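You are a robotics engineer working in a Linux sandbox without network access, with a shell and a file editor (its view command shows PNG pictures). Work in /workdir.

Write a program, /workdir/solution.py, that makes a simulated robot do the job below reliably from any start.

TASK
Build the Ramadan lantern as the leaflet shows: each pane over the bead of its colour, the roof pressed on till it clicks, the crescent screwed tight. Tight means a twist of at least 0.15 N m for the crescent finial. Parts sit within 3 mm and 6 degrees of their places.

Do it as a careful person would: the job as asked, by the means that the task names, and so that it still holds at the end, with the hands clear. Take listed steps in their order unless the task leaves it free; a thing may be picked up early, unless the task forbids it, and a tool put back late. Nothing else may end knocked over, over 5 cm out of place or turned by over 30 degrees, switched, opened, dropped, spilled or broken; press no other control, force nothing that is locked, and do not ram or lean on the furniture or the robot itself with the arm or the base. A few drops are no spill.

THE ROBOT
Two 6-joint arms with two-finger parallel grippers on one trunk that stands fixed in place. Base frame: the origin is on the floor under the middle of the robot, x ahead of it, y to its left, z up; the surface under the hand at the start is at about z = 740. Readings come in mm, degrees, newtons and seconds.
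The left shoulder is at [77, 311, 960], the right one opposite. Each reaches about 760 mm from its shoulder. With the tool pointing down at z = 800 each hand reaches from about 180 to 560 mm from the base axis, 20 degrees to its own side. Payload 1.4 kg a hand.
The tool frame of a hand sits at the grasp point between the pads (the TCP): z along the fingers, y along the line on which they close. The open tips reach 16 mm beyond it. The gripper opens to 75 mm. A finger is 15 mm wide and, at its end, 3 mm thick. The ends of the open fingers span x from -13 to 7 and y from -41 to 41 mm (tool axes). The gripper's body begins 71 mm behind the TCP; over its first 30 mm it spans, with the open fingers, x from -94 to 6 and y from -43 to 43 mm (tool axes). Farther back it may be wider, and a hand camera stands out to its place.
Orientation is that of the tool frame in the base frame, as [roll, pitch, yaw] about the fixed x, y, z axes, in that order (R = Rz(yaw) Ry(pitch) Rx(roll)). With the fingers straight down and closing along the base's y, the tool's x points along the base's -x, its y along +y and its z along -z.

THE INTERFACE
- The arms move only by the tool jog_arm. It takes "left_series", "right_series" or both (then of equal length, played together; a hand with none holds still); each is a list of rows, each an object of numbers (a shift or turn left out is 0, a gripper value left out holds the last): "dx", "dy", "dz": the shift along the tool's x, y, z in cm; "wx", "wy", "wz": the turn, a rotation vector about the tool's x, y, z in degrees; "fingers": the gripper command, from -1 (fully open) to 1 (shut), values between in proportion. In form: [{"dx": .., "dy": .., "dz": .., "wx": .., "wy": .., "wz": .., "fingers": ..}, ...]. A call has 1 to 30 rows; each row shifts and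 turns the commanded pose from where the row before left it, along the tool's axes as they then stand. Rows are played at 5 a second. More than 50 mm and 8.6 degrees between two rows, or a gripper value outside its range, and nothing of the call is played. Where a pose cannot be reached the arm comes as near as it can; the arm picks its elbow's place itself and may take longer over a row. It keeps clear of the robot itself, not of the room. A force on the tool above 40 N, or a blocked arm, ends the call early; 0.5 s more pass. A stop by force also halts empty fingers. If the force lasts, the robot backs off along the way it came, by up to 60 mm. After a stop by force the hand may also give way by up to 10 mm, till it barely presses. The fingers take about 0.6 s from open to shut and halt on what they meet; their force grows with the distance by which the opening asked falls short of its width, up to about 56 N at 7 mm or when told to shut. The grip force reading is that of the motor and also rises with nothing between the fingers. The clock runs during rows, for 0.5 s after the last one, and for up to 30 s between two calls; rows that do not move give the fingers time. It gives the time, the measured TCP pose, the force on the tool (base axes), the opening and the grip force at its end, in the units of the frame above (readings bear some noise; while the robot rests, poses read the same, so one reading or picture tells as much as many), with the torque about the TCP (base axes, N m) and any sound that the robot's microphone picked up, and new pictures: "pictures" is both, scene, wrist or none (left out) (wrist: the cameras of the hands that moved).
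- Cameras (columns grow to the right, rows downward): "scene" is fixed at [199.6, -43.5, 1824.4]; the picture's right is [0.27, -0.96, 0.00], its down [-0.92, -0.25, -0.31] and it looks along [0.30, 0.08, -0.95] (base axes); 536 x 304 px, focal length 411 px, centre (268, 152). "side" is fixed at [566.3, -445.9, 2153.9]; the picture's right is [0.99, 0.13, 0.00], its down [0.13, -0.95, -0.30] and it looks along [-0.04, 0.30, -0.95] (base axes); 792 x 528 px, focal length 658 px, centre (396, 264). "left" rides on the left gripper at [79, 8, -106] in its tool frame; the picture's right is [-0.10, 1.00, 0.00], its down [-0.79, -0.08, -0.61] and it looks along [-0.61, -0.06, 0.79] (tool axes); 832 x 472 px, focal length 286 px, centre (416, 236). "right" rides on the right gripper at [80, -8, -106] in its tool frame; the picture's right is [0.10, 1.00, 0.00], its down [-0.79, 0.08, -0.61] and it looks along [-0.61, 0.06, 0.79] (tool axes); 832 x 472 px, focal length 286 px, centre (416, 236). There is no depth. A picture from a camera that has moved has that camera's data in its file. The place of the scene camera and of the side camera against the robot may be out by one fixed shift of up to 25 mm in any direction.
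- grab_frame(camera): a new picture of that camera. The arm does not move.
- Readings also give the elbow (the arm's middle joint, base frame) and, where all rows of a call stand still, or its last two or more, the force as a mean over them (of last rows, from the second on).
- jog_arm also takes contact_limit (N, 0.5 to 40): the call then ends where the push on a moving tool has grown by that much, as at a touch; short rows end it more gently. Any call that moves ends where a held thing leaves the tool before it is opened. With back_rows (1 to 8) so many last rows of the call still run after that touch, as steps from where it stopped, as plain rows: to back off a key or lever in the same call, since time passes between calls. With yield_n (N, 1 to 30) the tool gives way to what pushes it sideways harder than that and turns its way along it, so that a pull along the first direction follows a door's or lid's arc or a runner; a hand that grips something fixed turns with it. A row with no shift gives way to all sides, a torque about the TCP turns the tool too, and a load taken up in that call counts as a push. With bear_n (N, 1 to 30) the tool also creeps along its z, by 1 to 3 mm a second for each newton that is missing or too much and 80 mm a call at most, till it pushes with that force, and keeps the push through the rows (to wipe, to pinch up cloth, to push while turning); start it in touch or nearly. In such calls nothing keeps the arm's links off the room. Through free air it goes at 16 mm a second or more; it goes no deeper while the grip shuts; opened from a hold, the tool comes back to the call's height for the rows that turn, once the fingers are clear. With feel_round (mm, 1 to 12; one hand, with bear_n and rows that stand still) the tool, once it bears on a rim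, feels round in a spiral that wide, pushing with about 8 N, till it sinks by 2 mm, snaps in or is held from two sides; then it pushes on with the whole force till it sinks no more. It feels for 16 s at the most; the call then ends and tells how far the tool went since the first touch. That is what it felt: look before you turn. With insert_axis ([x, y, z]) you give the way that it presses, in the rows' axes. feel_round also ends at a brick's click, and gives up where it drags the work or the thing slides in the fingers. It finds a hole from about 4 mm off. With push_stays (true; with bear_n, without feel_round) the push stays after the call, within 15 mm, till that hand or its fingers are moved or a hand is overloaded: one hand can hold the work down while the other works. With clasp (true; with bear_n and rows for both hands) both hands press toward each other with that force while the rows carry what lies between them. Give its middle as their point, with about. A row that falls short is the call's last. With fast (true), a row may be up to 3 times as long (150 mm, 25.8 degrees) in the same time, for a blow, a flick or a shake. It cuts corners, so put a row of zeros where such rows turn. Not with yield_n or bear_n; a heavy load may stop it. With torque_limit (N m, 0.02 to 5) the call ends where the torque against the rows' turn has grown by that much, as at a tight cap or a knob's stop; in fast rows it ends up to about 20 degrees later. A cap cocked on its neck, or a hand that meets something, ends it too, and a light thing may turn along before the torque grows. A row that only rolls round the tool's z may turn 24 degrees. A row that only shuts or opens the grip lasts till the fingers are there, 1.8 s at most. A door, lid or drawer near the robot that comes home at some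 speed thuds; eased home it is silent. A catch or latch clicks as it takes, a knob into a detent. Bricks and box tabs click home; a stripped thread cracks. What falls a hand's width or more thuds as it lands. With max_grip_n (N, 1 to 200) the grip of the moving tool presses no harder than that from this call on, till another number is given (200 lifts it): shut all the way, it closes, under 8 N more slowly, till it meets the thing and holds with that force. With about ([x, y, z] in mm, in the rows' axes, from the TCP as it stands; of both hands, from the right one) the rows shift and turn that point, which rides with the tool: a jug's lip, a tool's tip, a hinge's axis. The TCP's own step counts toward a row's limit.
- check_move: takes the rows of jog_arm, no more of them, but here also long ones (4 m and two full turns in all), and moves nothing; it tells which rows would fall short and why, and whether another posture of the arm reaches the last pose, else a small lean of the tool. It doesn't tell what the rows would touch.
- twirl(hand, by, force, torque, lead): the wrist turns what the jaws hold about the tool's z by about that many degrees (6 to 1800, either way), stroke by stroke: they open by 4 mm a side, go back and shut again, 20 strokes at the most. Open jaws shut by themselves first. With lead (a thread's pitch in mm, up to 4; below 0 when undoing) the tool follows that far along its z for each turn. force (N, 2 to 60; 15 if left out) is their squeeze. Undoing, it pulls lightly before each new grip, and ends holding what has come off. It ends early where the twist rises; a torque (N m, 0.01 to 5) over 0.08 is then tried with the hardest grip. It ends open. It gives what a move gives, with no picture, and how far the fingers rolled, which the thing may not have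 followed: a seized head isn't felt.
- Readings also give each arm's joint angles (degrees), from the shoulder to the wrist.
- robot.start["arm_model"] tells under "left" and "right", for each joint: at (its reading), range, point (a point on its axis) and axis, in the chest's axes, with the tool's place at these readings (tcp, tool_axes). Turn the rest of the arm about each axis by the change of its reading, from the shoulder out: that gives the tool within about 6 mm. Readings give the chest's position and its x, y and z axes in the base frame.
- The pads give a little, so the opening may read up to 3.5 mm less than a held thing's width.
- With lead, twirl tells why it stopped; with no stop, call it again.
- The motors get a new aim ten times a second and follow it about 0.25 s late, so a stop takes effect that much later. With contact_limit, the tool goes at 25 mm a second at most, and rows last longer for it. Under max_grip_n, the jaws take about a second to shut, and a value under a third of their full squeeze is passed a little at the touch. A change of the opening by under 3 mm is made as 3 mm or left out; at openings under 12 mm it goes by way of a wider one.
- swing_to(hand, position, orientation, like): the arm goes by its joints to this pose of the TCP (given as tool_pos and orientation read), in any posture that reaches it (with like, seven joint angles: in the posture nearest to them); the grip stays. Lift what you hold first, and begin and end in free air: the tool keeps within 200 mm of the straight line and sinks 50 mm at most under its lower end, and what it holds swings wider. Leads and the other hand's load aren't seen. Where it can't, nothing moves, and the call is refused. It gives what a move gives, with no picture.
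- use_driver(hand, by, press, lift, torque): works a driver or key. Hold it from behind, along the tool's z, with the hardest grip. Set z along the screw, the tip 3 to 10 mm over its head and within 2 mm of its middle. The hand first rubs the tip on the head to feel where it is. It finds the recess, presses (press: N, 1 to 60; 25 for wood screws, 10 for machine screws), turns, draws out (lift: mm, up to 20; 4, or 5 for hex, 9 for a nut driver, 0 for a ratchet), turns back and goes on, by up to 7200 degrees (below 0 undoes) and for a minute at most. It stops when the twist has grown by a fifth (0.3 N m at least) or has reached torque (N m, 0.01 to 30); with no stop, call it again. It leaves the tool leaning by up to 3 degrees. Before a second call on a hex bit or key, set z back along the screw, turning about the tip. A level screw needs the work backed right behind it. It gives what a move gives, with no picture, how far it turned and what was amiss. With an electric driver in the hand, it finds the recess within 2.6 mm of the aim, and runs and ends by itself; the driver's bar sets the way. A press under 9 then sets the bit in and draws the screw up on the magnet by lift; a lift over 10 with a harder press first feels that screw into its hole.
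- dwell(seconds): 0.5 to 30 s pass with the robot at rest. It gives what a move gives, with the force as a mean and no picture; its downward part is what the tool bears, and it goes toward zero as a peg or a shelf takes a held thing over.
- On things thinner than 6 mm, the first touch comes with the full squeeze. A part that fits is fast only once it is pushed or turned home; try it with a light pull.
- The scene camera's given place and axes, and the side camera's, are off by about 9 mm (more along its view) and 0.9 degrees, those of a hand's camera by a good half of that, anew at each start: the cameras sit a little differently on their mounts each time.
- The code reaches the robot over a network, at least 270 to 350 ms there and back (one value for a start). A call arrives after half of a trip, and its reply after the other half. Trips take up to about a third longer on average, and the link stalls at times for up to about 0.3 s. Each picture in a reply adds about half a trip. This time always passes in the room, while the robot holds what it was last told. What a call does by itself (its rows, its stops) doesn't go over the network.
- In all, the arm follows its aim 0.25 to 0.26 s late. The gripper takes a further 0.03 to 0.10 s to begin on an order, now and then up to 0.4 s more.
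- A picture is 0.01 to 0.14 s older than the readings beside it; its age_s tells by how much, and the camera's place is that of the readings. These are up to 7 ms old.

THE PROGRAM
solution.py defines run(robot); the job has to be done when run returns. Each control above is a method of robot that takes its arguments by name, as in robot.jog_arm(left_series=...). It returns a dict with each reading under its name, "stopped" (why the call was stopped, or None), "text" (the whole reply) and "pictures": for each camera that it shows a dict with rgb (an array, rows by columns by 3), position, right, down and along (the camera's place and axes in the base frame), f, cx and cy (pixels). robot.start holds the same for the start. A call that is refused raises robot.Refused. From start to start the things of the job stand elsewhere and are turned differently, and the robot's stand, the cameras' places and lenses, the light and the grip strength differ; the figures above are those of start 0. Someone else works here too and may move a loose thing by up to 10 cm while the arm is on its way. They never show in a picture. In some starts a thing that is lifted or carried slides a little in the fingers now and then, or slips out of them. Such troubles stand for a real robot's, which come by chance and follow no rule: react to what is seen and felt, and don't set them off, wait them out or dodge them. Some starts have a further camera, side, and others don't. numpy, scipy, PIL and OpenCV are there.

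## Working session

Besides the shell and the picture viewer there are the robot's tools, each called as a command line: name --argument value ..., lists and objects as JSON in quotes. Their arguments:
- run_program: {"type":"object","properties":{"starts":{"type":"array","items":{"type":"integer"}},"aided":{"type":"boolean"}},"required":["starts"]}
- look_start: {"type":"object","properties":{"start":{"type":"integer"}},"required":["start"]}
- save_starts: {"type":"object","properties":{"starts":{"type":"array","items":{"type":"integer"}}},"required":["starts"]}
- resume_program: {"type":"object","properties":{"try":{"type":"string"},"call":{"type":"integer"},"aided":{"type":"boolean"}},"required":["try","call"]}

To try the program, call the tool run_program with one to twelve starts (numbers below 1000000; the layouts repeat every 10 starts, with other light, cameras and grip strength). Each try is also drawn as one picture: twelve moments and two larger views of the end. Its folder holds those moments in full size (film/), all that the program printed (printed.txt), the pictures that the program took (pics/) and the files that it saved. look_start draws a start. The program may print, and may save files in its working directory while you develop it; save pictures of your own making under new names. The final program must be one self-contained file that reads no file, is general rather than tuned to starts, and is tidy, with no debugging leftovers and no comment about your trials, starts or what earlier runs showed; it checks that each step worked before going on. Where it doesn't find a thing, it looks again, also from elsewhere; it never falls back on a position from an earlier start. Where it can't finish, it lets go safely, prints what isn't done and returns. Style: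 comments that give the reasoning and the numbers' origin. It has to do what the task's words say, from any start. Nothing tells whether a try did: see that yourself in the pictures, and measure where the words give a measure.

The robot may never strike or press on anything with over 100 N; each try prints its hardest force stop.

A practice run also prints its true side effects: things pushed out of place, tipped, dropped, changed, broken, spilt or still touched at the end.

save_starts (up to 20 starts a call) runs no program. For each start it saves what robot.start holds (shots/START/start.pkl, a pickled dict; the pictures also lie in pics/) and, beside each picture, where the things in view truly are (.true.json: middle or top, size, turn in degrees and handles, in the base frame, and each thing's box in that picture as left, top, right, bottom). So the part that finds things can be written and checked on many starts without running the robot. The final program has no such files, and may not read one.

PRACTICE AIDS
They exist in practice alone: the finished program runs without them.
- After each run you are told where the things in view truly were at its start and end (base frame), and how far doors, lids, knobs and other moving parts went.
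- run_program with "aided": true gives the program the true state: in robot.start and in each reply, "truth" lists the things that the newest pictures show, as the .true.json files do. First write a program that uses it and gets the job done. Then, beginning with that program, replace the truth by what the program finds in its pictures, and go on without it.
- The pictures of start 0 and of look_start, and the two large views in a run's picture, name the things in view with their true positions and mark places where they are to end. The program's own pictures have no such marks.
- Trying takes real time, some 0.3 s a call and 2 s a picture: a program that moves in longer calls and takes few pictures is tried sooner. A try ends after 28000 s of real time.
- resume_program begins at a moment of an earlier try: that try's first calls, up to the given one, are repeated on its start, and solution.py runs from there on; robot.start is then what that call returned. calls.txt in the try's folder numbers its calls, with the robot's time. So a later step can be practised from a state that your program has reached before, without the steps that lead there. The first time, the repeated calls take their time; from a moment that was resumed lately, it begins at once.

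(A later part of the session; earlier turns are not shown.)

```bash
cd /workdir/dev; sed -n 401,800p src/e_job.py
```

```text
                best = max(best, (merit, drawn), key=lambda entry: entry[0])
        return best

    # -- taking a part and laying it down

    def take(self, part, pose, seat):
        """Comes over the part, looks again from there, and lifts it."""
        arm, placings, target, gap = self.arm, {}, None, None
        for _ in range(6):
            merit, grasp = self.plan(part, pose, seat, placings, target)
            if grasp is None:
                raise Failed('it lies out of reach')
            target = pose @ grasp
            off = amounts(inverse(arm.tool) @ higher(target, arm.tool[2, 3] - target[2, 3]))
            log('plan', merit, angle(grasp[:3, 2], UP), off)
            if gap == 22 and norm(off[:3]) < 6 and norm(off[3:]) < 6:
                break
            if gap and norm(off[:3]) < 20 and norm(off[3:]) < 15:
                gap = 22
                arm.go(higher(target, max(gap, arm.tool[2, 3] - target[2, 3] - 8)), higher(target, gap), pace=0.5, pictures='wrist')
            else:
                gap = 45
                self.travel(higher(target, gap), width=part.opening, pictures='wrist')
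            self.last_place = apply(pose, part.shape.middle)[:2]
            fit = self.spot(part, self.last_place, 0, True, pose)
            if fit.score < 0.55:
                raise Failed('it is no longer where it was')
            pose = fit.pose
        arm.go(higher(target, 15), pace=0.3)
        arm.settle(ZERO, target[:3, 3] + 14 * UP, 1.5)
        # A flat pane is only 4 high, about the error in height, so there the tips go down till they touch.
        flat = part.fence and apply(pose, part.shape.marks[:, 0])[:, 2].min() > apply(target, fingers(0))[:, 2].min() - 3
        short = arm.sink(ZERO, target[:3, 3] - 7 * flat * UP)
        held = inverse(arm.tool) @ (higher(pose, short - 7) if flat else pose)
        arm.hold(width=0, max_grip_n=part.force)
        log('grip', short, arm.width, apply(held, part.grips[0] * UP))
        if abs(arm.width - part.width) > 4:
            arm.let_go(part.opening)
            raise Failed('the fingers missed it')
        arm.part, self.lay = part, pose
        arm.held = arm.gripped = shift(0, -apply(held, part.grips[0] * UP)[1]) @ held  # the fingers centre it
        arm.go(higher(arm.tool, LIFT), pace=0.25)

    def lay_aside(self, seat):
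        """Sets the part down on a free spot, upright or as it lay before, so that it can be taken to suit its seat.

        If there is no such spot, it goes back where it came from.
        """
        arm, part, placings, options = self.arm, self.arm.part, {}, []
        around = np.array([320, 230 * arm.left, TABLE])
        view = self.look_at(around, 330, 0, 65) or self.view()
        view.blockers.append((self.lantern, self.frame))
        spots = sorted((around + (x, y, 0) for x in range(-40, 121, 40) for y in range(-80, 121, 40)),
                       key=lambda spot: view.clutter(spot, 55) + norm(spot - around) / 2000)
        lay = shift(*-apply(self.lay, part.shape.middle)[:2]) @ self.lay
        lay = higher(lay, TABLE - apply(lay, part.shape.marks[:, 0])[:, 2].min())
        lays = [lay] * (lay[2, 2] < 0.4) + [shift(0, 0, TABLE)] * (not part.fence)
        for spot, lay, yaw in itertools.product(spots[:4], lays, ROUND[::2]):
            pose = shift(*spot[:2]) @ rz(yaw) @ lay
            T = pose @ inverse(arm.held)
            lowest = min(apply(T, BULK), key=lambda point: point[2])
            if min(arm.room(T), arm.room(higher(T, 45)), self.gap(T, BULK) - 15, lowest[2] - TABLE - 15) > 4:
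                clutter = view.clutter(spot, 55) + view.clutter([*lowest[:2], TABLE], 55)
                options.append((self.plan(part, pose, seat, placings)[0] - 60 * clutter, pose))
        merit, pose = max(options, key=lambda option: option[0], default=(0, self.lay))
        log('aside', merit, show(pose))
        target = pose @ inverse(arm.held)
        self.travel(higher(target, 40))
        arm.go(higher(target, 16), pace=0.3)
        arm.sink(ZERO, target[:3, 3] - 20 * UP)
        self.last_place = apply(pose, part.shape.middle)[:2]
        arm.let_go(part.opening)
        arm.go(higher(arm.tool, 45), pace=0.5)

    # -- putting a part in its place

    def hover(self, part, seat):
        """Brings the part over its seat. Where hand and part hide the lantern, that is looked at from both sides first."""
        arm, rise = self.arm, part.entry - seat[2, 3] + HOVER
        over, stand, tops = higher(self.frame @ seat, rise) @ inverse(arm.held), self.stand, []
        self.travel(over, pictures='wrist')
        view = self.view()
        if len(view.edges(self.lantern, self.frame)[0]) >= 110:
            return view

        def merit(offset):
            T = shift(*offset) @ over
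            upper = view.edges(self.lantern, shift(*-offset) @ self.frame)[0][:, 2] > self.top - 110
            return upper.sum() - 0.6 * norm(offset) + 100 * min(0, arm.room(T) - 3, self.gap(T, arm.points()) - 12)

        for side in (0, 180):
            turns = heading(over[:, 1]) + side + np.arange(-75, 76, 25)
            offset = max((apply(rz(a), [r, 0, z]) for a in turns for r in (40, 65, 90) for z in (3, 20)), key=merit)
            log('aside', merit(offset), offset)
            if merit(offset) > -50:
                arm.go(over, shift(*offset) @ over, pictures='wrist')
                if self.find_lantern(self.view(), self.frame).pose is not None:
                    tops.append(self.frame[:2, 3])
        if not tops or stand != self.stand or norm(tops[0] - tops[-1]) > 7:
            self.seek_lantern()
            raise Failed('the lantern is not where it was')
        self.frame = shift(*(tops[0] - tops[-1]) / 2) @ self.frame
        arm.go(higher(self.frame @ seat, rise) @ inverse(arm.held), pictures='wrist')
        return self.view()

    def enter(self, part, seat):
        """Looks and corrects till the part has gone in. Returns the seat's pose as this posture sees it."""
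        arm, view, over, stops = self.arm, self.hover(part, seat), part.entry - seat[2, 3], []
        for _ in range(20):
            place, foot = self.follow_lantern(view) @ seat, arm.held[:3, 3]
            error = amounts(inverse(place) @ arm.tool @ arm.held)
            gap = error[2] - over
            log('enter', gap, error)
            # A picture gives the depth to 3 mm; against an earlier miss the arm's readings give it to 1.
            if norm(error[:2]) < 4.5 and stops and (gap < -0.6 * part.bite or arm.tool[2, 3] < max(stops) - 3.5):
                return place
            # After a miss the aim is varied, mostly along the camera's view, where one picture tells least.
            along = rz(heading(place[:3, 3] - view.camera[:3, 3]))
            aim = shift(*apply(along, [*SECOND_AIMS[len(stops) % len(SECOND_AIMS)], 0])) @ place @ shift(0, 0, over)
            crooked = norm(error[3:5] if part.turns is ROUND else error[3:]) > 2
            if gap < 0 or (stops and arm.tool[2, 3] < stops[-1] + 1):
                arm.go(higher(arm.tool, 6 - gap), aim @ shift(0, 0, 6) @ inverse(arm.held), pace=0.3, pictures='wrist')
            elif crooked or gap > 12 or norm(error[:2]) > 6:
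                arm.go(aim @ shift(0, 0, 6) @ inverse(arm.held), pace=0.36, pictures='wrist')
            else:
                arm.settle(foot, apply(aim, 4 * UP))
                short = arm.sink(foot, apply(aim, -part.bite * UP))
                log('sunk', short, (inverse(aim) @ arm.tool @ arm.held)[:3, 3])
                stops.append(arm.tool[2, 3])
            view = self.view()
        raise Failed('it would not go in')

    def put(self, part, seat):
        arm = self.arm
        place = self.enter(part, seat)
        end = place @ shift(0, 0, self.release(part, seat, arm.held)[1])
        if (arm.tool @ arm.held)[2, 3] - end[2, 3] > 10:
            arm.go(end @ shift(0, 0, 5) @ inverse(arm.held), pace=0.25)
        short = arm.sink(arm.held[:3, 3], end[:3, 3])
        log('down', short, amounts(inverse(end) @ arm.tool @ arm.held))
        if short > 6:
            arm.go(higher(end, part.entry - seat[2, 3] + 10) @ inverse(arm.held), pace=0.3)
            raise Failed('it stuck on its way down')
        if part is ROOF_PART:
            self.press_home()
        arm.let_go(part.opening)
        # A hand that came from the side leaves that way; the others go straight up.
        back = arm.tool @ shift(0, 0, -45)
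        arm.go(back if arm.tool[2, 2] > -0.6 and arm.room(back) > 0 else higher(arm.tool, 30), pace=0.4)

    def press_home(self):
        """Presses the roof on, ever harder, till it is heard to click; the robot stops itself at 40 N."""
        arm = self.arm
        foot = arm.held[:3, 3]
        for force in range(6, 40, 4):
            clicked = self.clicked()
            arm.press(foot, -force * UP)
            log('press', force, apply(arm.tool, foot), arm.reply[arm.side + '_ft_force'], arm.heard)
            if clicked:
                break
        arm.press(foot, ZERO)
        if not self.clicked():
            arm.go(higher(arm.tool, 20), pace=0.3)
            raise Failed('it did not click')

    def clicked(self):
        return any(sound in self.arm.heard for sound in ('snap', 'click'))

    def push_down(self, seat, rise):
        """Pushes a pane that hangs in its grooves home with the shut fingertips."""
        arm, top = self.arm, self.frame @ seat @ shift(0, 0, PANE_HEIGHT)
        T = max((top @ rz(side) @ ry(pitch) @ shift(0, 0, -16) for side in (90, 270) for pitch in range(150, 211, 10)),
                key=lambda T: min(arm.ease(T), arm.ease(higher(T, rise + 20)), self.gap(T, BULK)) + 20 * -T[2, 2])
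        self.travel(higher(T, rise + 20), width=0)
        arm.sink(16 * UP, top[:3, 3])
        arm.go(higher(T, rise + 20), pace=0.4)

    def inspect(self, part, seat, azimuth=0.0):
        """Looks at the part's seat from the side. Returns the part's pose in the lantern, or None if it is not there."""
        middle = apply(self.frame @ seat, part.shape.middle)
        facing = wrap(heading((self.frame @ seat)[:, 1]) - heading(middle - self.arm.base), 180)
        azimuth += 0.6 * facing if part.fence else 0
        for more, distance in ((0, 220), (30, 260), (-30, 260)):
            view = self.look_at(middle, distance, azimuth + more, 55 if seat[2, 3] < ROOF_SEAT else 30)
            if view is None:
                continue
            view.blockers.append((part.shape, self.frame @ seat))
            frame = self.find_lantern(view, self.frame).pose
            if frame is None:
                continue
            view.blockers[-1] = (self.lantern, frame)
            yaws = range(0, 180, 20) if part is FINIAL_PART else (0,)
            fits = [view.fit(part.shape, frame @ higher(seat, rise) @ rz(yaw), 3, (1, 1, 4, 1, 1, 2 + 2 * len(yaws)))
                    for rise in (0, -6, 6, 14, 24, *range(34, 85 * (part.fence > 0), 10)) for yaw in yaws]
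            fit = best_fit(fits)
            log('inspect', fit.score, fit.count, '' if fit.pose is None else (round(float(view.share(part.shape, fit.pose)), 2),
                amounts(inverse(frame @ seat) @ fit.pose)))
            if fit.score > 0.5 and view.share(part.shape, fit.pose) > 0.3:
                return inverse(frame) @ fit.pose
        self.seek_lantern()
        return None

    def seated(self, part, seat):
        """Whether pictures show the part down in its seat. If so, it counts as part of the lantern from now on."""
        for azimuth in (0, 20, -20, 40):
            found = self.inspect(part, seat, azimuth)
            if found is None:
                return False
            rise = found[2, 3] - seat[2, 3]
            if rise < 3.5 or part is FINIAL_PART:  # that one is still to be turned
                if part is not FINIAL_PART:
                    self.lantern = self.lantern.joined(part.shape, seat, edges=part in (ROOF_PART, DOME_PART))
                return True
            if part.fence:
                with self.retrying('pushing the pane home'):
                    self.push_down(seat, rise)
        raise Lost('it stays too high')

    @contextlib.contextmanager
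    def retrying(self, what):
        """Catches a failed try and backs the hand off, ready for the next one."""
        try:
            yield
        except Failed as trouble:
            print(f'{what}: {trouble}; trying again')
            arm = self.arm
            with contextlib.suppress(Failed):
                if arm.part:
                    arm.check_load()
                    if not arm.part:
                        self.last_place = arm.tool[:2, 3]
                arm.go(higher(arm.tool, 30), pace=0.4)

    def mount(self, part, seats):
        """Fetches a part and puts it in the first of the seats that suits, till a picture shows it there.

        That seat is struck off the list.
        """
        self.last_place = None
        for _ in range(10):
            with self.retrying(part.shape.name):
                if self.top == POST_TOP and self.astray()[0] > 45:
                    worker = self.arm
                    self.use(self.right if worker is self.left else self.left)
                    self.sight(0, 55, 280)
                    self.bring_frame()
                    self.use(worker)
                    self.sight(0, 55, 280)
                if not self.arm.part:
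                    pose = self.hunt(part)
                    self.take(part, pose, next((s for s in seats[:-1] if self.plan(part, pose, s, {})[0] > 0), seats[-1]))
                for choice, seat in enumerate(seats):
                    merit, turned = self.best_turn(part, seat, self.arm.held)
                    log('turn', merit, choice)
                    if merit >= 1:
                        break
                else:
                    self.lay_aside(seats[-1])
                    continue
                self.arm.heard = ''
                self.put(part, turned)
                self.last_place = self.frame[:2, 3]
                if not self.seated(part, turned):
                    raise Failed('it is not in its place')
                self.top = max(self.top, seats.pop(choice)[2, 3] + 2 * part.shape.middle[2])
                return
        raise Lost('it could not be put in its place')

    # -- the crescent

    def screw(self, finial):
        """Turns the crescent down its thread by half turns, then tightens it. finial is its pose in the lantern."""
        arm, centre, tilt = self.arm, apply(self.frame, NUT_GRIP * UP), 0
        ahead = heading(centre - arm.base)

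        def grip(azimuth, rise=0.0):
            # Leaning by 13 degrees keeps the wrist in reach all the way round; higher up it has to lean more.
            return shift(*centre + rise * UP) @ rz(ahead) @ ry(-tilt) @ rz(azimuth) @ ry(167 - 0.3 * max(rise, 0))

        def sweep(end, rise=0.0):
            start = wrap(heading(arm.tool[:, 1]) - 90 - ahead)
            return [grip(azimuth, rise) for azimuth in np.linspace(start, end, 7)[1:]]

        tilt = np.clip(4 - arm.room(grip(90)), 0, 8)  # far out, the pads have to take up a slant
        self.travel(grip(0, 68), width=50, pictures='wrist')
        for rise in (30, 0):
            centre = apply(self.follow_lantern(self.view()), NUT_GRIP * UP)
            arm.go(grip(0, arm.tool[2, 3] - centre[2]), grip(0, rise), pace=0.36, pictures='wrist')
        # The fingers take the nut on both sides of the crescent's plate.
        azimuth = wrap(heading((self.frame @ finial)[:, 0]) - ahead, 180)
        try:
            for _ in range(24):
                azimuth += 180 * (azimuth < -75)
                arm.hold(width=50)
                arm.go(*sweep(azimuth))
                arm.settle(ZERO, centre, 1.2)
                arm.hold(width=0, max_grip_n=40)
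                if abs(arm.width - FINIAL_PART.width) > 4:
                    raise Failed('the fingers missed the nut')
                snug = arm.go(*sweep(-90, -3), torque_limit=0.15)
                log('stroke', snug, arm.width, arm.reply[arm.side + '_wrist_torque'], arm.reply[arm.side + '_ft_force'], arm.tool[:3, 3] - centre)
                if snug and self.tighten(centre):
                    return
                azimuth = wrap(heading(arm.tool[:, 1]) - 90 - ahead)
            raise Failed('it did not get tight')
        finally:
            arm.let_go(50)
            arm.go(*sweep(0), grip(0, 68), pace=0.7)

    def tighten(self, centre):
        """Turns on in small steps till the twist reads twice what is asked, as friction is in the reading too.

        The twist grows by 0.017 N m a degree, and the whole lantern turns along from 0.45 N m on.
        """
        arm, twists = self.arm, [0.0]
        for _ in range(14):
            aim = about(centre, rz(-2)) @ arm.aim
            if abs(arm.joints_of(aim)[0][5]) > JOINT_SPANS[5]:
                break
            arm.play(arm.bridge(arm.joints_of(aim)[0], 3), max_grip_n=200)
            twists.append(arm.reply[arm.side + '_wrist_torque'][2])
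            if min(twists[-2:]) > 0.32:
                break
        log('twists', twists)
        arm.press(ZERO, ZERO)
        return sorted(twists)[-2:][0] > 0.24

    def screw_tight(self):
        """Screws the crescent on with the nearer arm, till it is tight and a picture shows it down on the dome."""
        tight = False
        for _ in range(6):
            with self.retrying('screwing the crescent'):
                self.use(min((self.left, self.right), key=lambda arm: norm(self.frame[:3, 3] - arm.base) - 25 * (arm is self.arm)))
                finial = self.inspect(FINIAL_PART, shift(0, 0, FINIAL_SEAT))
                if tight and finial is not None and finial[2, 3] < FINIAL_SEAT + 3:
                    return
                tight = False
                if finial is None:
                    self.mount(FINIAL_PART, [shift(0, 0, FINIAL_START)])
                    continue
                self.screw(finial)
                tight = True
        raise Lost('it could not be screwed tight')

    # -- the leaflet

    def build(self, todo):
        """Works through the leaflet, striking each step off the list as it is done."""
        for arm in (self.right, self.left):
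            arm.find_camera()
        self.use(self.left)
        for _ in range(3):
            with self.retrying('setting up the frame'):
                faces = self.set_up_frame()
                break
        else:
            raise Lost('the frame could not be set up')
        for colour, face in faces.items():
            for half in (0, 180):
                self.lantern = self.lantern.joined(bead(colour), rz(60 * face + half), edges=False)
        steps = [(CANDLE_PART, [shift(0, 0, FLOOR)]),
                 *((PANE_PARTS[colour], [rz(60 * face + half) @ shift(0, PANE_APOTHEM, FLOOR) for half in (0, 180)])
                   for colour, face in faces.items()),
                 (ROOF_PART, [shift(0, 0, ROOF_SEAT)]), (DOME_PART, [shift(0, 0, DOME_SEAT)]),
                 (FINIAL_PART, [shift(0, 0, FINIAL_START)])]
        for part, seats in steps:
            seats.sort(key=lambda seat: (self.frame @ seat)[0, 3])
            while seats:
                self.mount(part, seats)
                todo.pop(0)
        self.screw_tight()
        todo.pop(0)

    def clear_away(self):
        """Sets down whatever is still held and takes the hand away."""
        with contextlib.suppress(Failed):
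            if self.arm.part:
                self.lay_aside(shift(0, 0, FLOOR))
        with contextlib.suppress(Failed):
            self.park()


def run(robot):
    job = Job(robot)
    todo = ['candle', *(f'{colour} pane' for colour in GLASS for _ in range(2)), 'roof', 'dome', 'crescent', 'screwing']
    try:
        job.build(todo)
        print('The lantern is built.')
    except (Failed, Lost) as trouble:
        print(f'Stopped at the {todo[0]}: {trouble}. Not done: {", ".join(todo)}.')
    job.clear_away()
```

```bash
cd /workdir/dev; cat x_full.py x_drop.py x_d1.py build.sh; cat tools.py | head -80; cat ed.py
```

```text
_run=run
def run(robot):
    instrument(); watch_paths(); R=Logged(robot); m0=Job.mount; s0=Job.screw_tight; n=[0]
    def mount(job,part,seats):
        save_state(job,'%d'%n[0],seats=seats,part=part.shape.name); n[0]+=1; t=time.time(); c=time.process_time(); log('=====',part.shape.name); r=m0(job,part,seats); log('took',time.time()-t,time.process_time()-c,job.arm.reply['time']); return r
    def screw(job):
        save_state(job,'screw'); return s0(job)
    Job.mount=mount; Job.screw_tight=screw
    so=sys.stdout; sys.stdout=open('out.txt','w')
    try: (RESUME if 'RESUME' in globals() else _run)(R)
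    except Exception:
        import traceback; traceback.print_exc(file=sys.stdout)
    finally:
        sys.stdout.close(); sys.stdout=so
        print(''.join([l[:200] for l in open('out.txt') if not l.startswith('#') or 'STOP' in l or 'reach' in l or 'EVENT' in l][-12:]))
# dev: the program lets parts fall on purpose, to practise getting them back
def inject(job_cls,robot):
    rng=np.random.default_rng(int(abs(robot.start['left_tool_pos'][0]*1000+robot.start['right_ft_force'][0]*100+robot.start['pictures']['left']['rgb'].sum()))%2**31)
    todo=dict(DROPS); h0=job_cls.hover; m1=job_cls.mount
    def hover(job,part,seat):
        n=part.shape.name
        if todo.get(n,0)>0:
            todo[n]-=1; arm=job.arm; mode=rng.choice(MODES)
            if mode>0:
                over=higher(job.frame@seat,part.entry-seat[2,3]+HOVER)@inverse(arm.held)
                a=job.raised(arm.tool,TABLE+max(130,job.top)+18); 
                if mode==1: arm.go(a)
                else:
                    f=rng.uniform(.15,.62); b=job.raised(shift(*(f*(over-a)[:2,3]))@a,TABLE+max(130,job.top)+18); arm.go(a,b)
            log('DROP',n,mode,show(arm.tool)); arm.hold(width=part.opening); arm.robot.dwell(seconds=2); arm.width=0; arm.part=None; job.last_place=arm.tool[:2,3]
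            raise Failed('dropped on purpose')
        return h0(job,part,seat)
    def mount(job,part,seats):
        try: return m1(job,part,seats)
        except Lost as e:
            log('LOST',part.shape.name,e); job.clear_away(); 
            if part in (ROOF_PART,DOME_PART,FINIAL_PART): raise
            seats.pop(0)
    job_cls.hover=hover; job_cls.mount=mount
_run2=_run
def _run(R):
    inject(Job,R); _run2(R)
DROPS={'candle':1,'red pane':1,'green pane':1,'blue pane':1,'roof':1,'dome':1,'finial':1}; MODES=[0,1,2,2]
Job.screw_tight=lambda job: None
#!/bin/bash
# build.sh [script] : library + dev tools + script -> solution.py ; no argument: the clean program
cd /workdir/dev
if [ -z "$1" ]; then cat src/[a-e]_*.py > ../solution.py
else (cat src/[a-e]_*.py; echo; echo "import pickle,time,os,sys; np.set_printoptions(precision=2,suppress=True,linewidth=200)"; cat tools.py "$@") > ../solution.py; fi
python -m py_compile ../solution.py && wc -l ../solution.py

def overlay(view,things,box=None,sc=3,solid=True):
    E=[view.edges(s,T,solid=solid)[1:3] for s,T in things]; U=np.concatenate([e[0] for e in E])
    if box is None: box=(*np.maximum(U.min(0)-15,0).astype(int),*(U.max(0)+15).astype(int)) if len(U) else (0,0,832,472)
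    img=cv2.resize((255*(view.rgb[box[1]:box[3],box[0]:box[2]]/255.)**.7).astype(np.uint8),None,fx=sc,fy=sc,interpolation=cv2.INTER_CUBIC)
    for (u,n),col in zip(E,[(0,255,255),(255,0,255),(255,255,255),(0,255,0)]*9):
        for a,b in zip(u,n):
            q=(a-box[:2]+.5)*sc-.5; t=np.array([b[1],-b[0]])*1.5
            cv2.line(img,tuple(((q-t)*16).astype(int)),tuple(((q+t)*16).astype(int)),col,1,cv2.LINE_AA,4)
    return img
def sheet(ims,nc,out):
    w=max(i.shape[1] for i in ims); h=max(i.shape[0] for i in ims); W=np.zeros((h*((len(ims)+nc-1)//nc),w*nc,3),np.uint8)
    for k,i in enumerate(ims): W[(k//nc)*h:(k//nc)*h+i.shape[0],(k%nc)*w:(k%nc)*w+i.shape[1]]=i
    cv2.imwrite(out,W[...,::-1])
class FakeRobot:
    def __init__(s,rep): s.start=rep
def arm_of(rep,side=None):
    if isinstance(rep,str): rep=pickle.load(open(rep,'rb'))
    return Arm(FakeRobot(rep),side or list(rep['pictures'])[0])
def truth(rep,name): return [t for t in rep.get('truth',[]) if name in t['name']]
def tpose(t): return shift(*t['centre'])@rz(t['yaw'])@rx(t['tilt'])@shift(0,0,-t['size'][2]/2)
def show(T): return '[%.1f %.1f %.1f | yaw %.1f tilt %.1f]'%(*T[:3,3],heading(T[:,0]),angle(T[:3,2],UP))
# ---- run-time logging
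KNOWN=set(); NCALL=[0]
def log(*a):
    print('#%d'%NCALL[0],*[round(x,2) if isinstance(x,float) else x for x in a],flush=True)
def note(kind,**k):
    with open('log.pkl','ab') as f: pickle.dump(dict(kind=kind,call=NCALL[0],**k),f)
class Logged:
    def __init__(s,robot): s.r=robot; s.start=robot.start; s.Refused=robot.Refused; s.truth={}; s.keep(robot.start)
    def keep(s,rep):
        if rep.get('truth'): s.truth=rep['truth']
    def __getattr__(s,name):
        def call(**k):
            rep=getattr(s.r,name)(**k); NCALL[0]+=1; s.keep(rep)
            note('call',name=name,args=k,rep={a:b for a,b in rep.items() if a!='pictures'})
            if rep.get('stopped'): log('STOP',rep['stopped'])
            extra=[l for l in rep['text'].split('\n') if not l.startswith(('time','left_','right_','chest','truth')) and l.strip() and 'picture' not in l and 'joints allow' not in l and l!='taken' and 'head pan' not in l]
            if extra and not rep.get('stopped'): log('TEXT',' / '.join(extra)[:300])
            return rep
        return call
def instrument():
    fit0=View.fit; play0=Arm.play; view0=Arm.view
    def view(s):
        v=view0(s); v.tag=(NCALL[0],s.side,s.width,s.tool); cv2.imwrite('v%03d_%s.png'%v.tag[:2],v.rgb[...,::-1],[16,1]); return v
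    def fit(s,shape,guess,*a,**k):
        f=fit0(s,shape,guess,*a,**k)
        key=(shape.name,len(shape.marks),len(shape.solids),float(shape.limbs.sum()))
        if key not in KNOWN: KNOWN.add(key); note('shape',key=key,data=shape.__dict__)
        if f.pose is not None: note('fit',shape=key,name=shape.name,tag=getattr(s,'tag',None),camera=s.camera,f=s.f,guess=guess,pose=f.pose,score=f.score,count=f.count,info=f.info,caller=sys._getframe(1).f_code.co_name)
        return f
    def play(s,commands,*a,**k):
        r=play0(s,commands,*a,**k); note('play',side=s.side,command=s.command,q=s.q,lag=s.lag,errors=s.errors); return r
    View.fit=fit; Arm.play=play; Arm.view=view
def save_state(job,name,**more):
    st=dict(call=NCALL[0],job={k:v for k,v in job.__dict__.items() if k not in('left','right','lantern','robot','arm')},side=job.arm.side,lantern=job.lantern.__dict__,more=more,
            arms={a.side:{k:v for k,v in a.__dict__.items() if k not in('robot','reply','part','job')} for a in (job.left,job.right)})
    pickle.dump(st,open('state_%s.pkl'%name,'wb')); log('STATE',name)
def load_state(job,path):
    st=pickle.load(open(path,'rb')); job.__dict__.update(st['job']); job.lantern=copy.copy(FRAME); job.lantern.__dict__=st['lantern']; NCALL[0]=st['call']; job.arm=getattr(job,st['side'])
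    for a in (job.left,job.right): a.__dict__.update(st['arms'][a.side])
    return st['more']
def records(run):
    out=[]
    with open('/workdir/runs/%s/log.pkl'%run,'rb') as f:
        while True:
            try: out.append(pickle.load(f))
            except EOFError: return out

def tfit(job,arm,R,name,shape,pick=None,T=None):
    """look at a thing known from the truth and fit it"""
    if T is None:
        ts=[t for t in R.start['truth']+list(R.truth) if name in t['name'] and 'board' not in t['name']]
        t=pick(ts) if pick else ts[-1]; T=tpose(t)
    c=apply(T,shape.middle)
    P=[outlook(c,d,heading(c-arm.base),e) for d in (250,300,350) for e in (55,45)]
    job.travel(arm,[p for p in P if arm.room(p)>10 and p[2,3]>920][0],job.safe,width=10,pictures='wrist')
    v=arm.view(); C=v.search(shape,[shift(0,0,T[2,3])@shift(*-T[:3,3])@T],T[:2,3],0,keep=1)
    f=v.fit(shape,C[0],5); log(name,f.score,f.count,show(f.pose),show(T)); return f.pose
def first(run,name): 
def sub(f,a,b,n=1):
    s=open('/workdir/dev/src/'+f).read(); assert s.count(a)>=1,(f,a); open('/workdir/dev/src/'+f,'w').write(s.replace(a,b,n))
def cut(f,a,b,new):
    s=open('/workdir/dev/src/'+f).read(); i=s.index(a); j=s.index(b,i); open('/workdir/dev/src/'+f,'w').write(s[:i]+new+s[j:])
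A,B,C,D,J='a_geometry.py','b_shapes.py','c_vision.py','d_arm.py','e_job.py'
```

```bash
cd /workdir/runs; for s in 130 131 133 137; do echo "=== $s"; grep -v -E "held|follow|errors|lantern|enter|sunk" 028_start$s/out.txt | cut -c1-170 | sed -n '1,60p' | grep -v -E "^  |Traceback" | awk 'f||/=====/{f=1;print}' | head -42; done
```

```text
=== 130
#30 ===== candle
#31 wick 0.72 24
#31 wick 0.0 0
#31 spot candle 0.94 76 [444.0 321.4 758.1 | yaw -0.0 tilt 1.4]
#32 wick 0.83 24
#32 wick 0.0 0
#32 spot candle 0.98 76 [443.6 318.2 757.3 | yaw 0.0 tilt 0.7]
#32 plan 68.69 160.0 [-5.65 -1.53  1.36  0.91 -6.99  4.63]
#33 wick 0.9 24
#33 wick 0.0 0
#33 spot candle 0.97 76 [443.5 317.7 755.2 | yaw 0.0 tilt 0.4]
#33 plan 68.38 160.0 [ 1.04 -0.71 -0.4   1.24  0.76  2.9 ]
#34 wick 0.67 24
#34 wick 0.0 0
#34 spot candle 0.96 76 [443.6 318.9 753.6 | yaw 0.0 tilt 0.6]
#34 plan 68.28 160.0 [-0.65 -0.72  0.22 -0.92  0.48 -3.62]
#42 grip 0.36 19.2 [0.31 0.39 0.28]
#43 turn 16.87 0
#44 DROP candle 2 [418.8 267.2 963.3 | yaw 179.9 tilt 163.1]
#45 TEXT heard: thud
candle: dropped on purpose; trying again
#48 wick 0.13 16
#48 wick 0.87 24
#48 spot candle 0.88 88 [401.8 267.1 752.3 | yaw -126.9 tilt 93.2]
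#49 wick 0.82 24
#49 wick 0.0 0
#49 spot candle 0.85 90 [401.0 265.4 750.1 | yaw -40.5 tilt 94.1]
#49 plan -18.76 105.0 [ -3.8  -12.05   0.84  -4.66  -5.96 -16.92]
#50 wick 0.0 0
#50 wick 0.89 24
#50 spot candle 0.88 88 [398.1 263.7 757.1 | yaw -82.6 tilt 90.2]
#50 plan -19.18 105.0 [ 1.29 -0.78 -0.45  0.31  4.13  0.81]
#51 wick 1.0 24
#51 wick 0.0 0
#51 spot candle 0.86 89 [397.2 264.0 752.1 | yaw -8.2 tilt 86.9]
#51 plan -16.54 110.0 [ 2.36  0.71 -0.65  0.31 -1.49  0.35]
#59 grip -0.65 19.2 [-1.26 -1.2   4.2 ]
#60 turn -5.74 0
=== 131
#23 ===== candle
#24 wick 0.99 24
#24 wick 0.0 0
#24 spot candle 0.95 76 [401.6 381.4 756.7 | yaw -0.0 tilt 1.3]
#25 wick 0.65 24
#25 wick 0.0 0
#25 spot candle 1.0 76 [402.6 383.1 755.8 | yaw -0.0 tilt 0.9]
#25 plan 68.67 160.0 [-10.01   1.44   2.3   -0.79  -6.38  -0.2 ]
#26 wick 0.8 24
#26 wick 0.0 0
#26 spot candle 1.0 76 [404.4 381.8 755.2 | yaw -0.0 tilt 0.8]
#26 plan 68.24 160.0 [ 0.89 -1.54 -0.34 -1.3  -0.74 -4.11]
#27 wick 0.74 24
#27 wick 0.0 0
#27 spot candle 0.96 76 [404.4 381.7 754.5 | yaw -0.0 tilt 0.8]
#27 plan 68.65 160.0 [ 0.14 -0.44 -0.06 -0.06  0.17 -0.09]
#35 grip 0.23 19.4 [-0.27 -1.27  0.31]
#36 turn 17.98 0
#37 DROP candle 2 [355.9 212.8 963.5 | yaw -162.5 tilt 162.1]
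#38 TEXT heard: thud
candle: dropped on purpose; trying again
#41 wick 0.97 24
#41 wick 0.19 24
#41 spot candle 0.95 90 [345.0 212.0 754.4 | yaw 42.8 tilt 96.5]
#42 wick 1.0 24
#42 wick 0.41 24
#42 spot candle 0.94 89 [345.2 210.1 752.6 | yaw 84.2 tilt 97.7]
#42 plan -22.47 100.0 [-22.   -39.26   5.15  10.72  50.35 127.2 ]
#43 wick 0.98 24
#43 wick 0.04 24
#43 spot candle 0.96 72 [344.4 208.8 747.8 | yaw 132.2 tilt 86.2]
#43 plan -23.67 85.0 [   4.86  -10.43    7.91   38.09  -45.73 -166.18]
#45 wick 0.0 0
#45 wick 0.91 24
#45 spot candle 0.85 87 [348.1 211.3 750.0 | yaw 158.7 tilt 93.9]
#45 plan -23.27 80.0 [-3.47  1.97 -0.51 -0.07 -2.36  1.18]
#46 wick 0.0 0
#46 wick 0.99 24
#46 spot candle 0.73 88 [343.9 208.2 753.3 | yaw -64.6 tilt 89.7]
#46 plan -23.71 80.0 [ 4.3  -1.01  0.47  0.25  3.99  0.5 ]
#54 grip 0.31 19.0 [-0.85 -0.86  8.65]
#55 turn -58.16 0
=== 133
#23 ===== candle
#24 wick 0.84 24
#24 wick 0.0 0
#24 spot candle 0.95 76 [395.6 276.1 754.8 | yaw 0.0 tilt 0.5]
#25 wick 0.95 24
#25 wick 0.0 0
#25 spot candle 0.99 76 [393.1 274.2 755.1 | yaw 0.0 tilt 0.8]
#25 plan 69.76 160.0 [-5.63 -2.45  1.3   1.19 -6.43  5.35]
#26 wick 0.96 24
#26 wick 0.0 0
#26 spot candle 0.99 76 [393.0 273.3 756.1 | yaw -0.0 tilt 0.3]
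#26 plan 69.33 160.0 [ 1.94  0.38 -0.7  -1.13 -0.36 -4.19]
#27 wick 0.71 24
#27 wick 0.0 0
#27 spot candle 0.95 76 [392.9 275.1 754.5 | yaw 0.0 tilt 0.6]
#27 plan 69.46 160.0 [-0.92  0.23  0.34 -1.15  0.62 -2.68]
#34 grip 0.61 19.1 [ 0.18 -0.04  0.58]
#35 turn 17.95 0
#36 DROP candle 2 [368.3 199.1 964.3 | yaw 177.4 tilt 163.7]
#37 TEXT heard: thud
candle: dropped on purpose; trying again
#40 wick 0.12 20
#40 wick 0.94 24
#40 spot candle 0.88 88 [353.8 201.0 753.1 | yaw -128.6 tilt 93.7]
#41 wick 0.31 14
#41 wick 0.98 24
#41 spot candle 0.88 88 [352.8 199.2 752.4 | yaw 132.8 tilt 93.1]
#41 plan -22.5 80.0 [-10.   -19.22   2.29  -1.64  19.43 -31.99]
#42 wick 0.89 24
#42 wick 0.0 0
#42 spot candle 0.74 90 [347.7 199.4 759.5 | yaw 49.4 tilt 95.9]
#42 plan -23.43 75.0 [ 5.26  1.66  0.61 -0.11  2.5   1.06]
#43 wick 0.92 24
#43 wick 0.0 0
#43 spot candle 0.75 89 [348.4 199.6 757.9 | yaw -15.7 tilt 95.9]
#43 plan -23.22 75.0 [-0.16 -0.43 -0.03  0.05 -0.07 -0.06]
#53 grip 0.88 19.1 [-0.66  0.01  8.73]
#54 turn -63.31 0
=== 137
#24 ===== candle
#25 wick 1.0 24
#25 wick 0.0 0
#25 spot candle 0.83 76 [401.9 210.1 751.5 | yaw 0.0 tilt 1.5]
#26 wick 1.0 24
#26 wick 0.0 0
#26 spot candle 0.98 76 [403.9 205.6 751.5 | yaw 0.0 tilt 1.0]
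#26 plan 68.75 160.0 [-11.39  -3.58   2.67  -1.05  -6.12  -0.94]
#27 wick 0.95 24
#27 wick 0.0 0
#27 spot candle 0.98 76 [404.3 205.3 752.0 | yaw -0.0 tilt 0.7]
#27 plan 68.48 160.0 [ 0.05  0.97 -0.01 -0.99 -0.22 -2.5 ]
#28 wick 0.99 24
#28 wick 0.0 0
#28 spot candle 0.98 76 [403.9 205.0 752.0 | yaw -0.0 tilt 0.7]
#28 plan 68.61 160.0 [ 0.34 -0.24 -0.13  0.51 -0.35  1.13]
#36 grip -0.42 19.3 [-0.12 -0.22 -0.4 ]
#37 turn 17.82 0
#38 DROP candle 2 [373.1 149.2 962.3 | yaw 167.5 tilt 162.8]
#39 TEXT heard: thud
candle: dropped on purpose; trying again
#42 wick 1.0 24
#42 wick 0.17 24
#42 spot candle 0.94 82 [354.8 151.0 749.5 | yaw -5.9 tilt 97.5]
#43 wick 0.23 14
#43 wick 1.0 24
#43 spot candle 0.89 88 [354.2 149.2 750.4 | yaw 124.2 tilt 92.2]
#43 plan -22.88 80.0 [-11.71 -20.37   2.68  -1.73  19.96 -38.93]
#44 wick 1.0 24
#44 wick 0.0 0
#44 spot candle 0.87 89 [351.5 149.0 748.1 | yaw -38.6 tilt 94.7]
#44 plan -23.87 75.0 [ 2.93  2.03  0.39 -0.13  2.72  1.26]
#45 wick 1.0 24
#45 wick 0.0 0
#45 spot candle 0.84 90 [352.3 148.6 746.6 | yaw -14.2 tilt 95.3]
#45 plan -23.58 75.0 [ 0.01  0.28  0.   -0.03 -0.29 -0.02]
#52 grip 9.08 19.3 [ 0.51  1.28 17.39]
#53 turn -63.74 0
```

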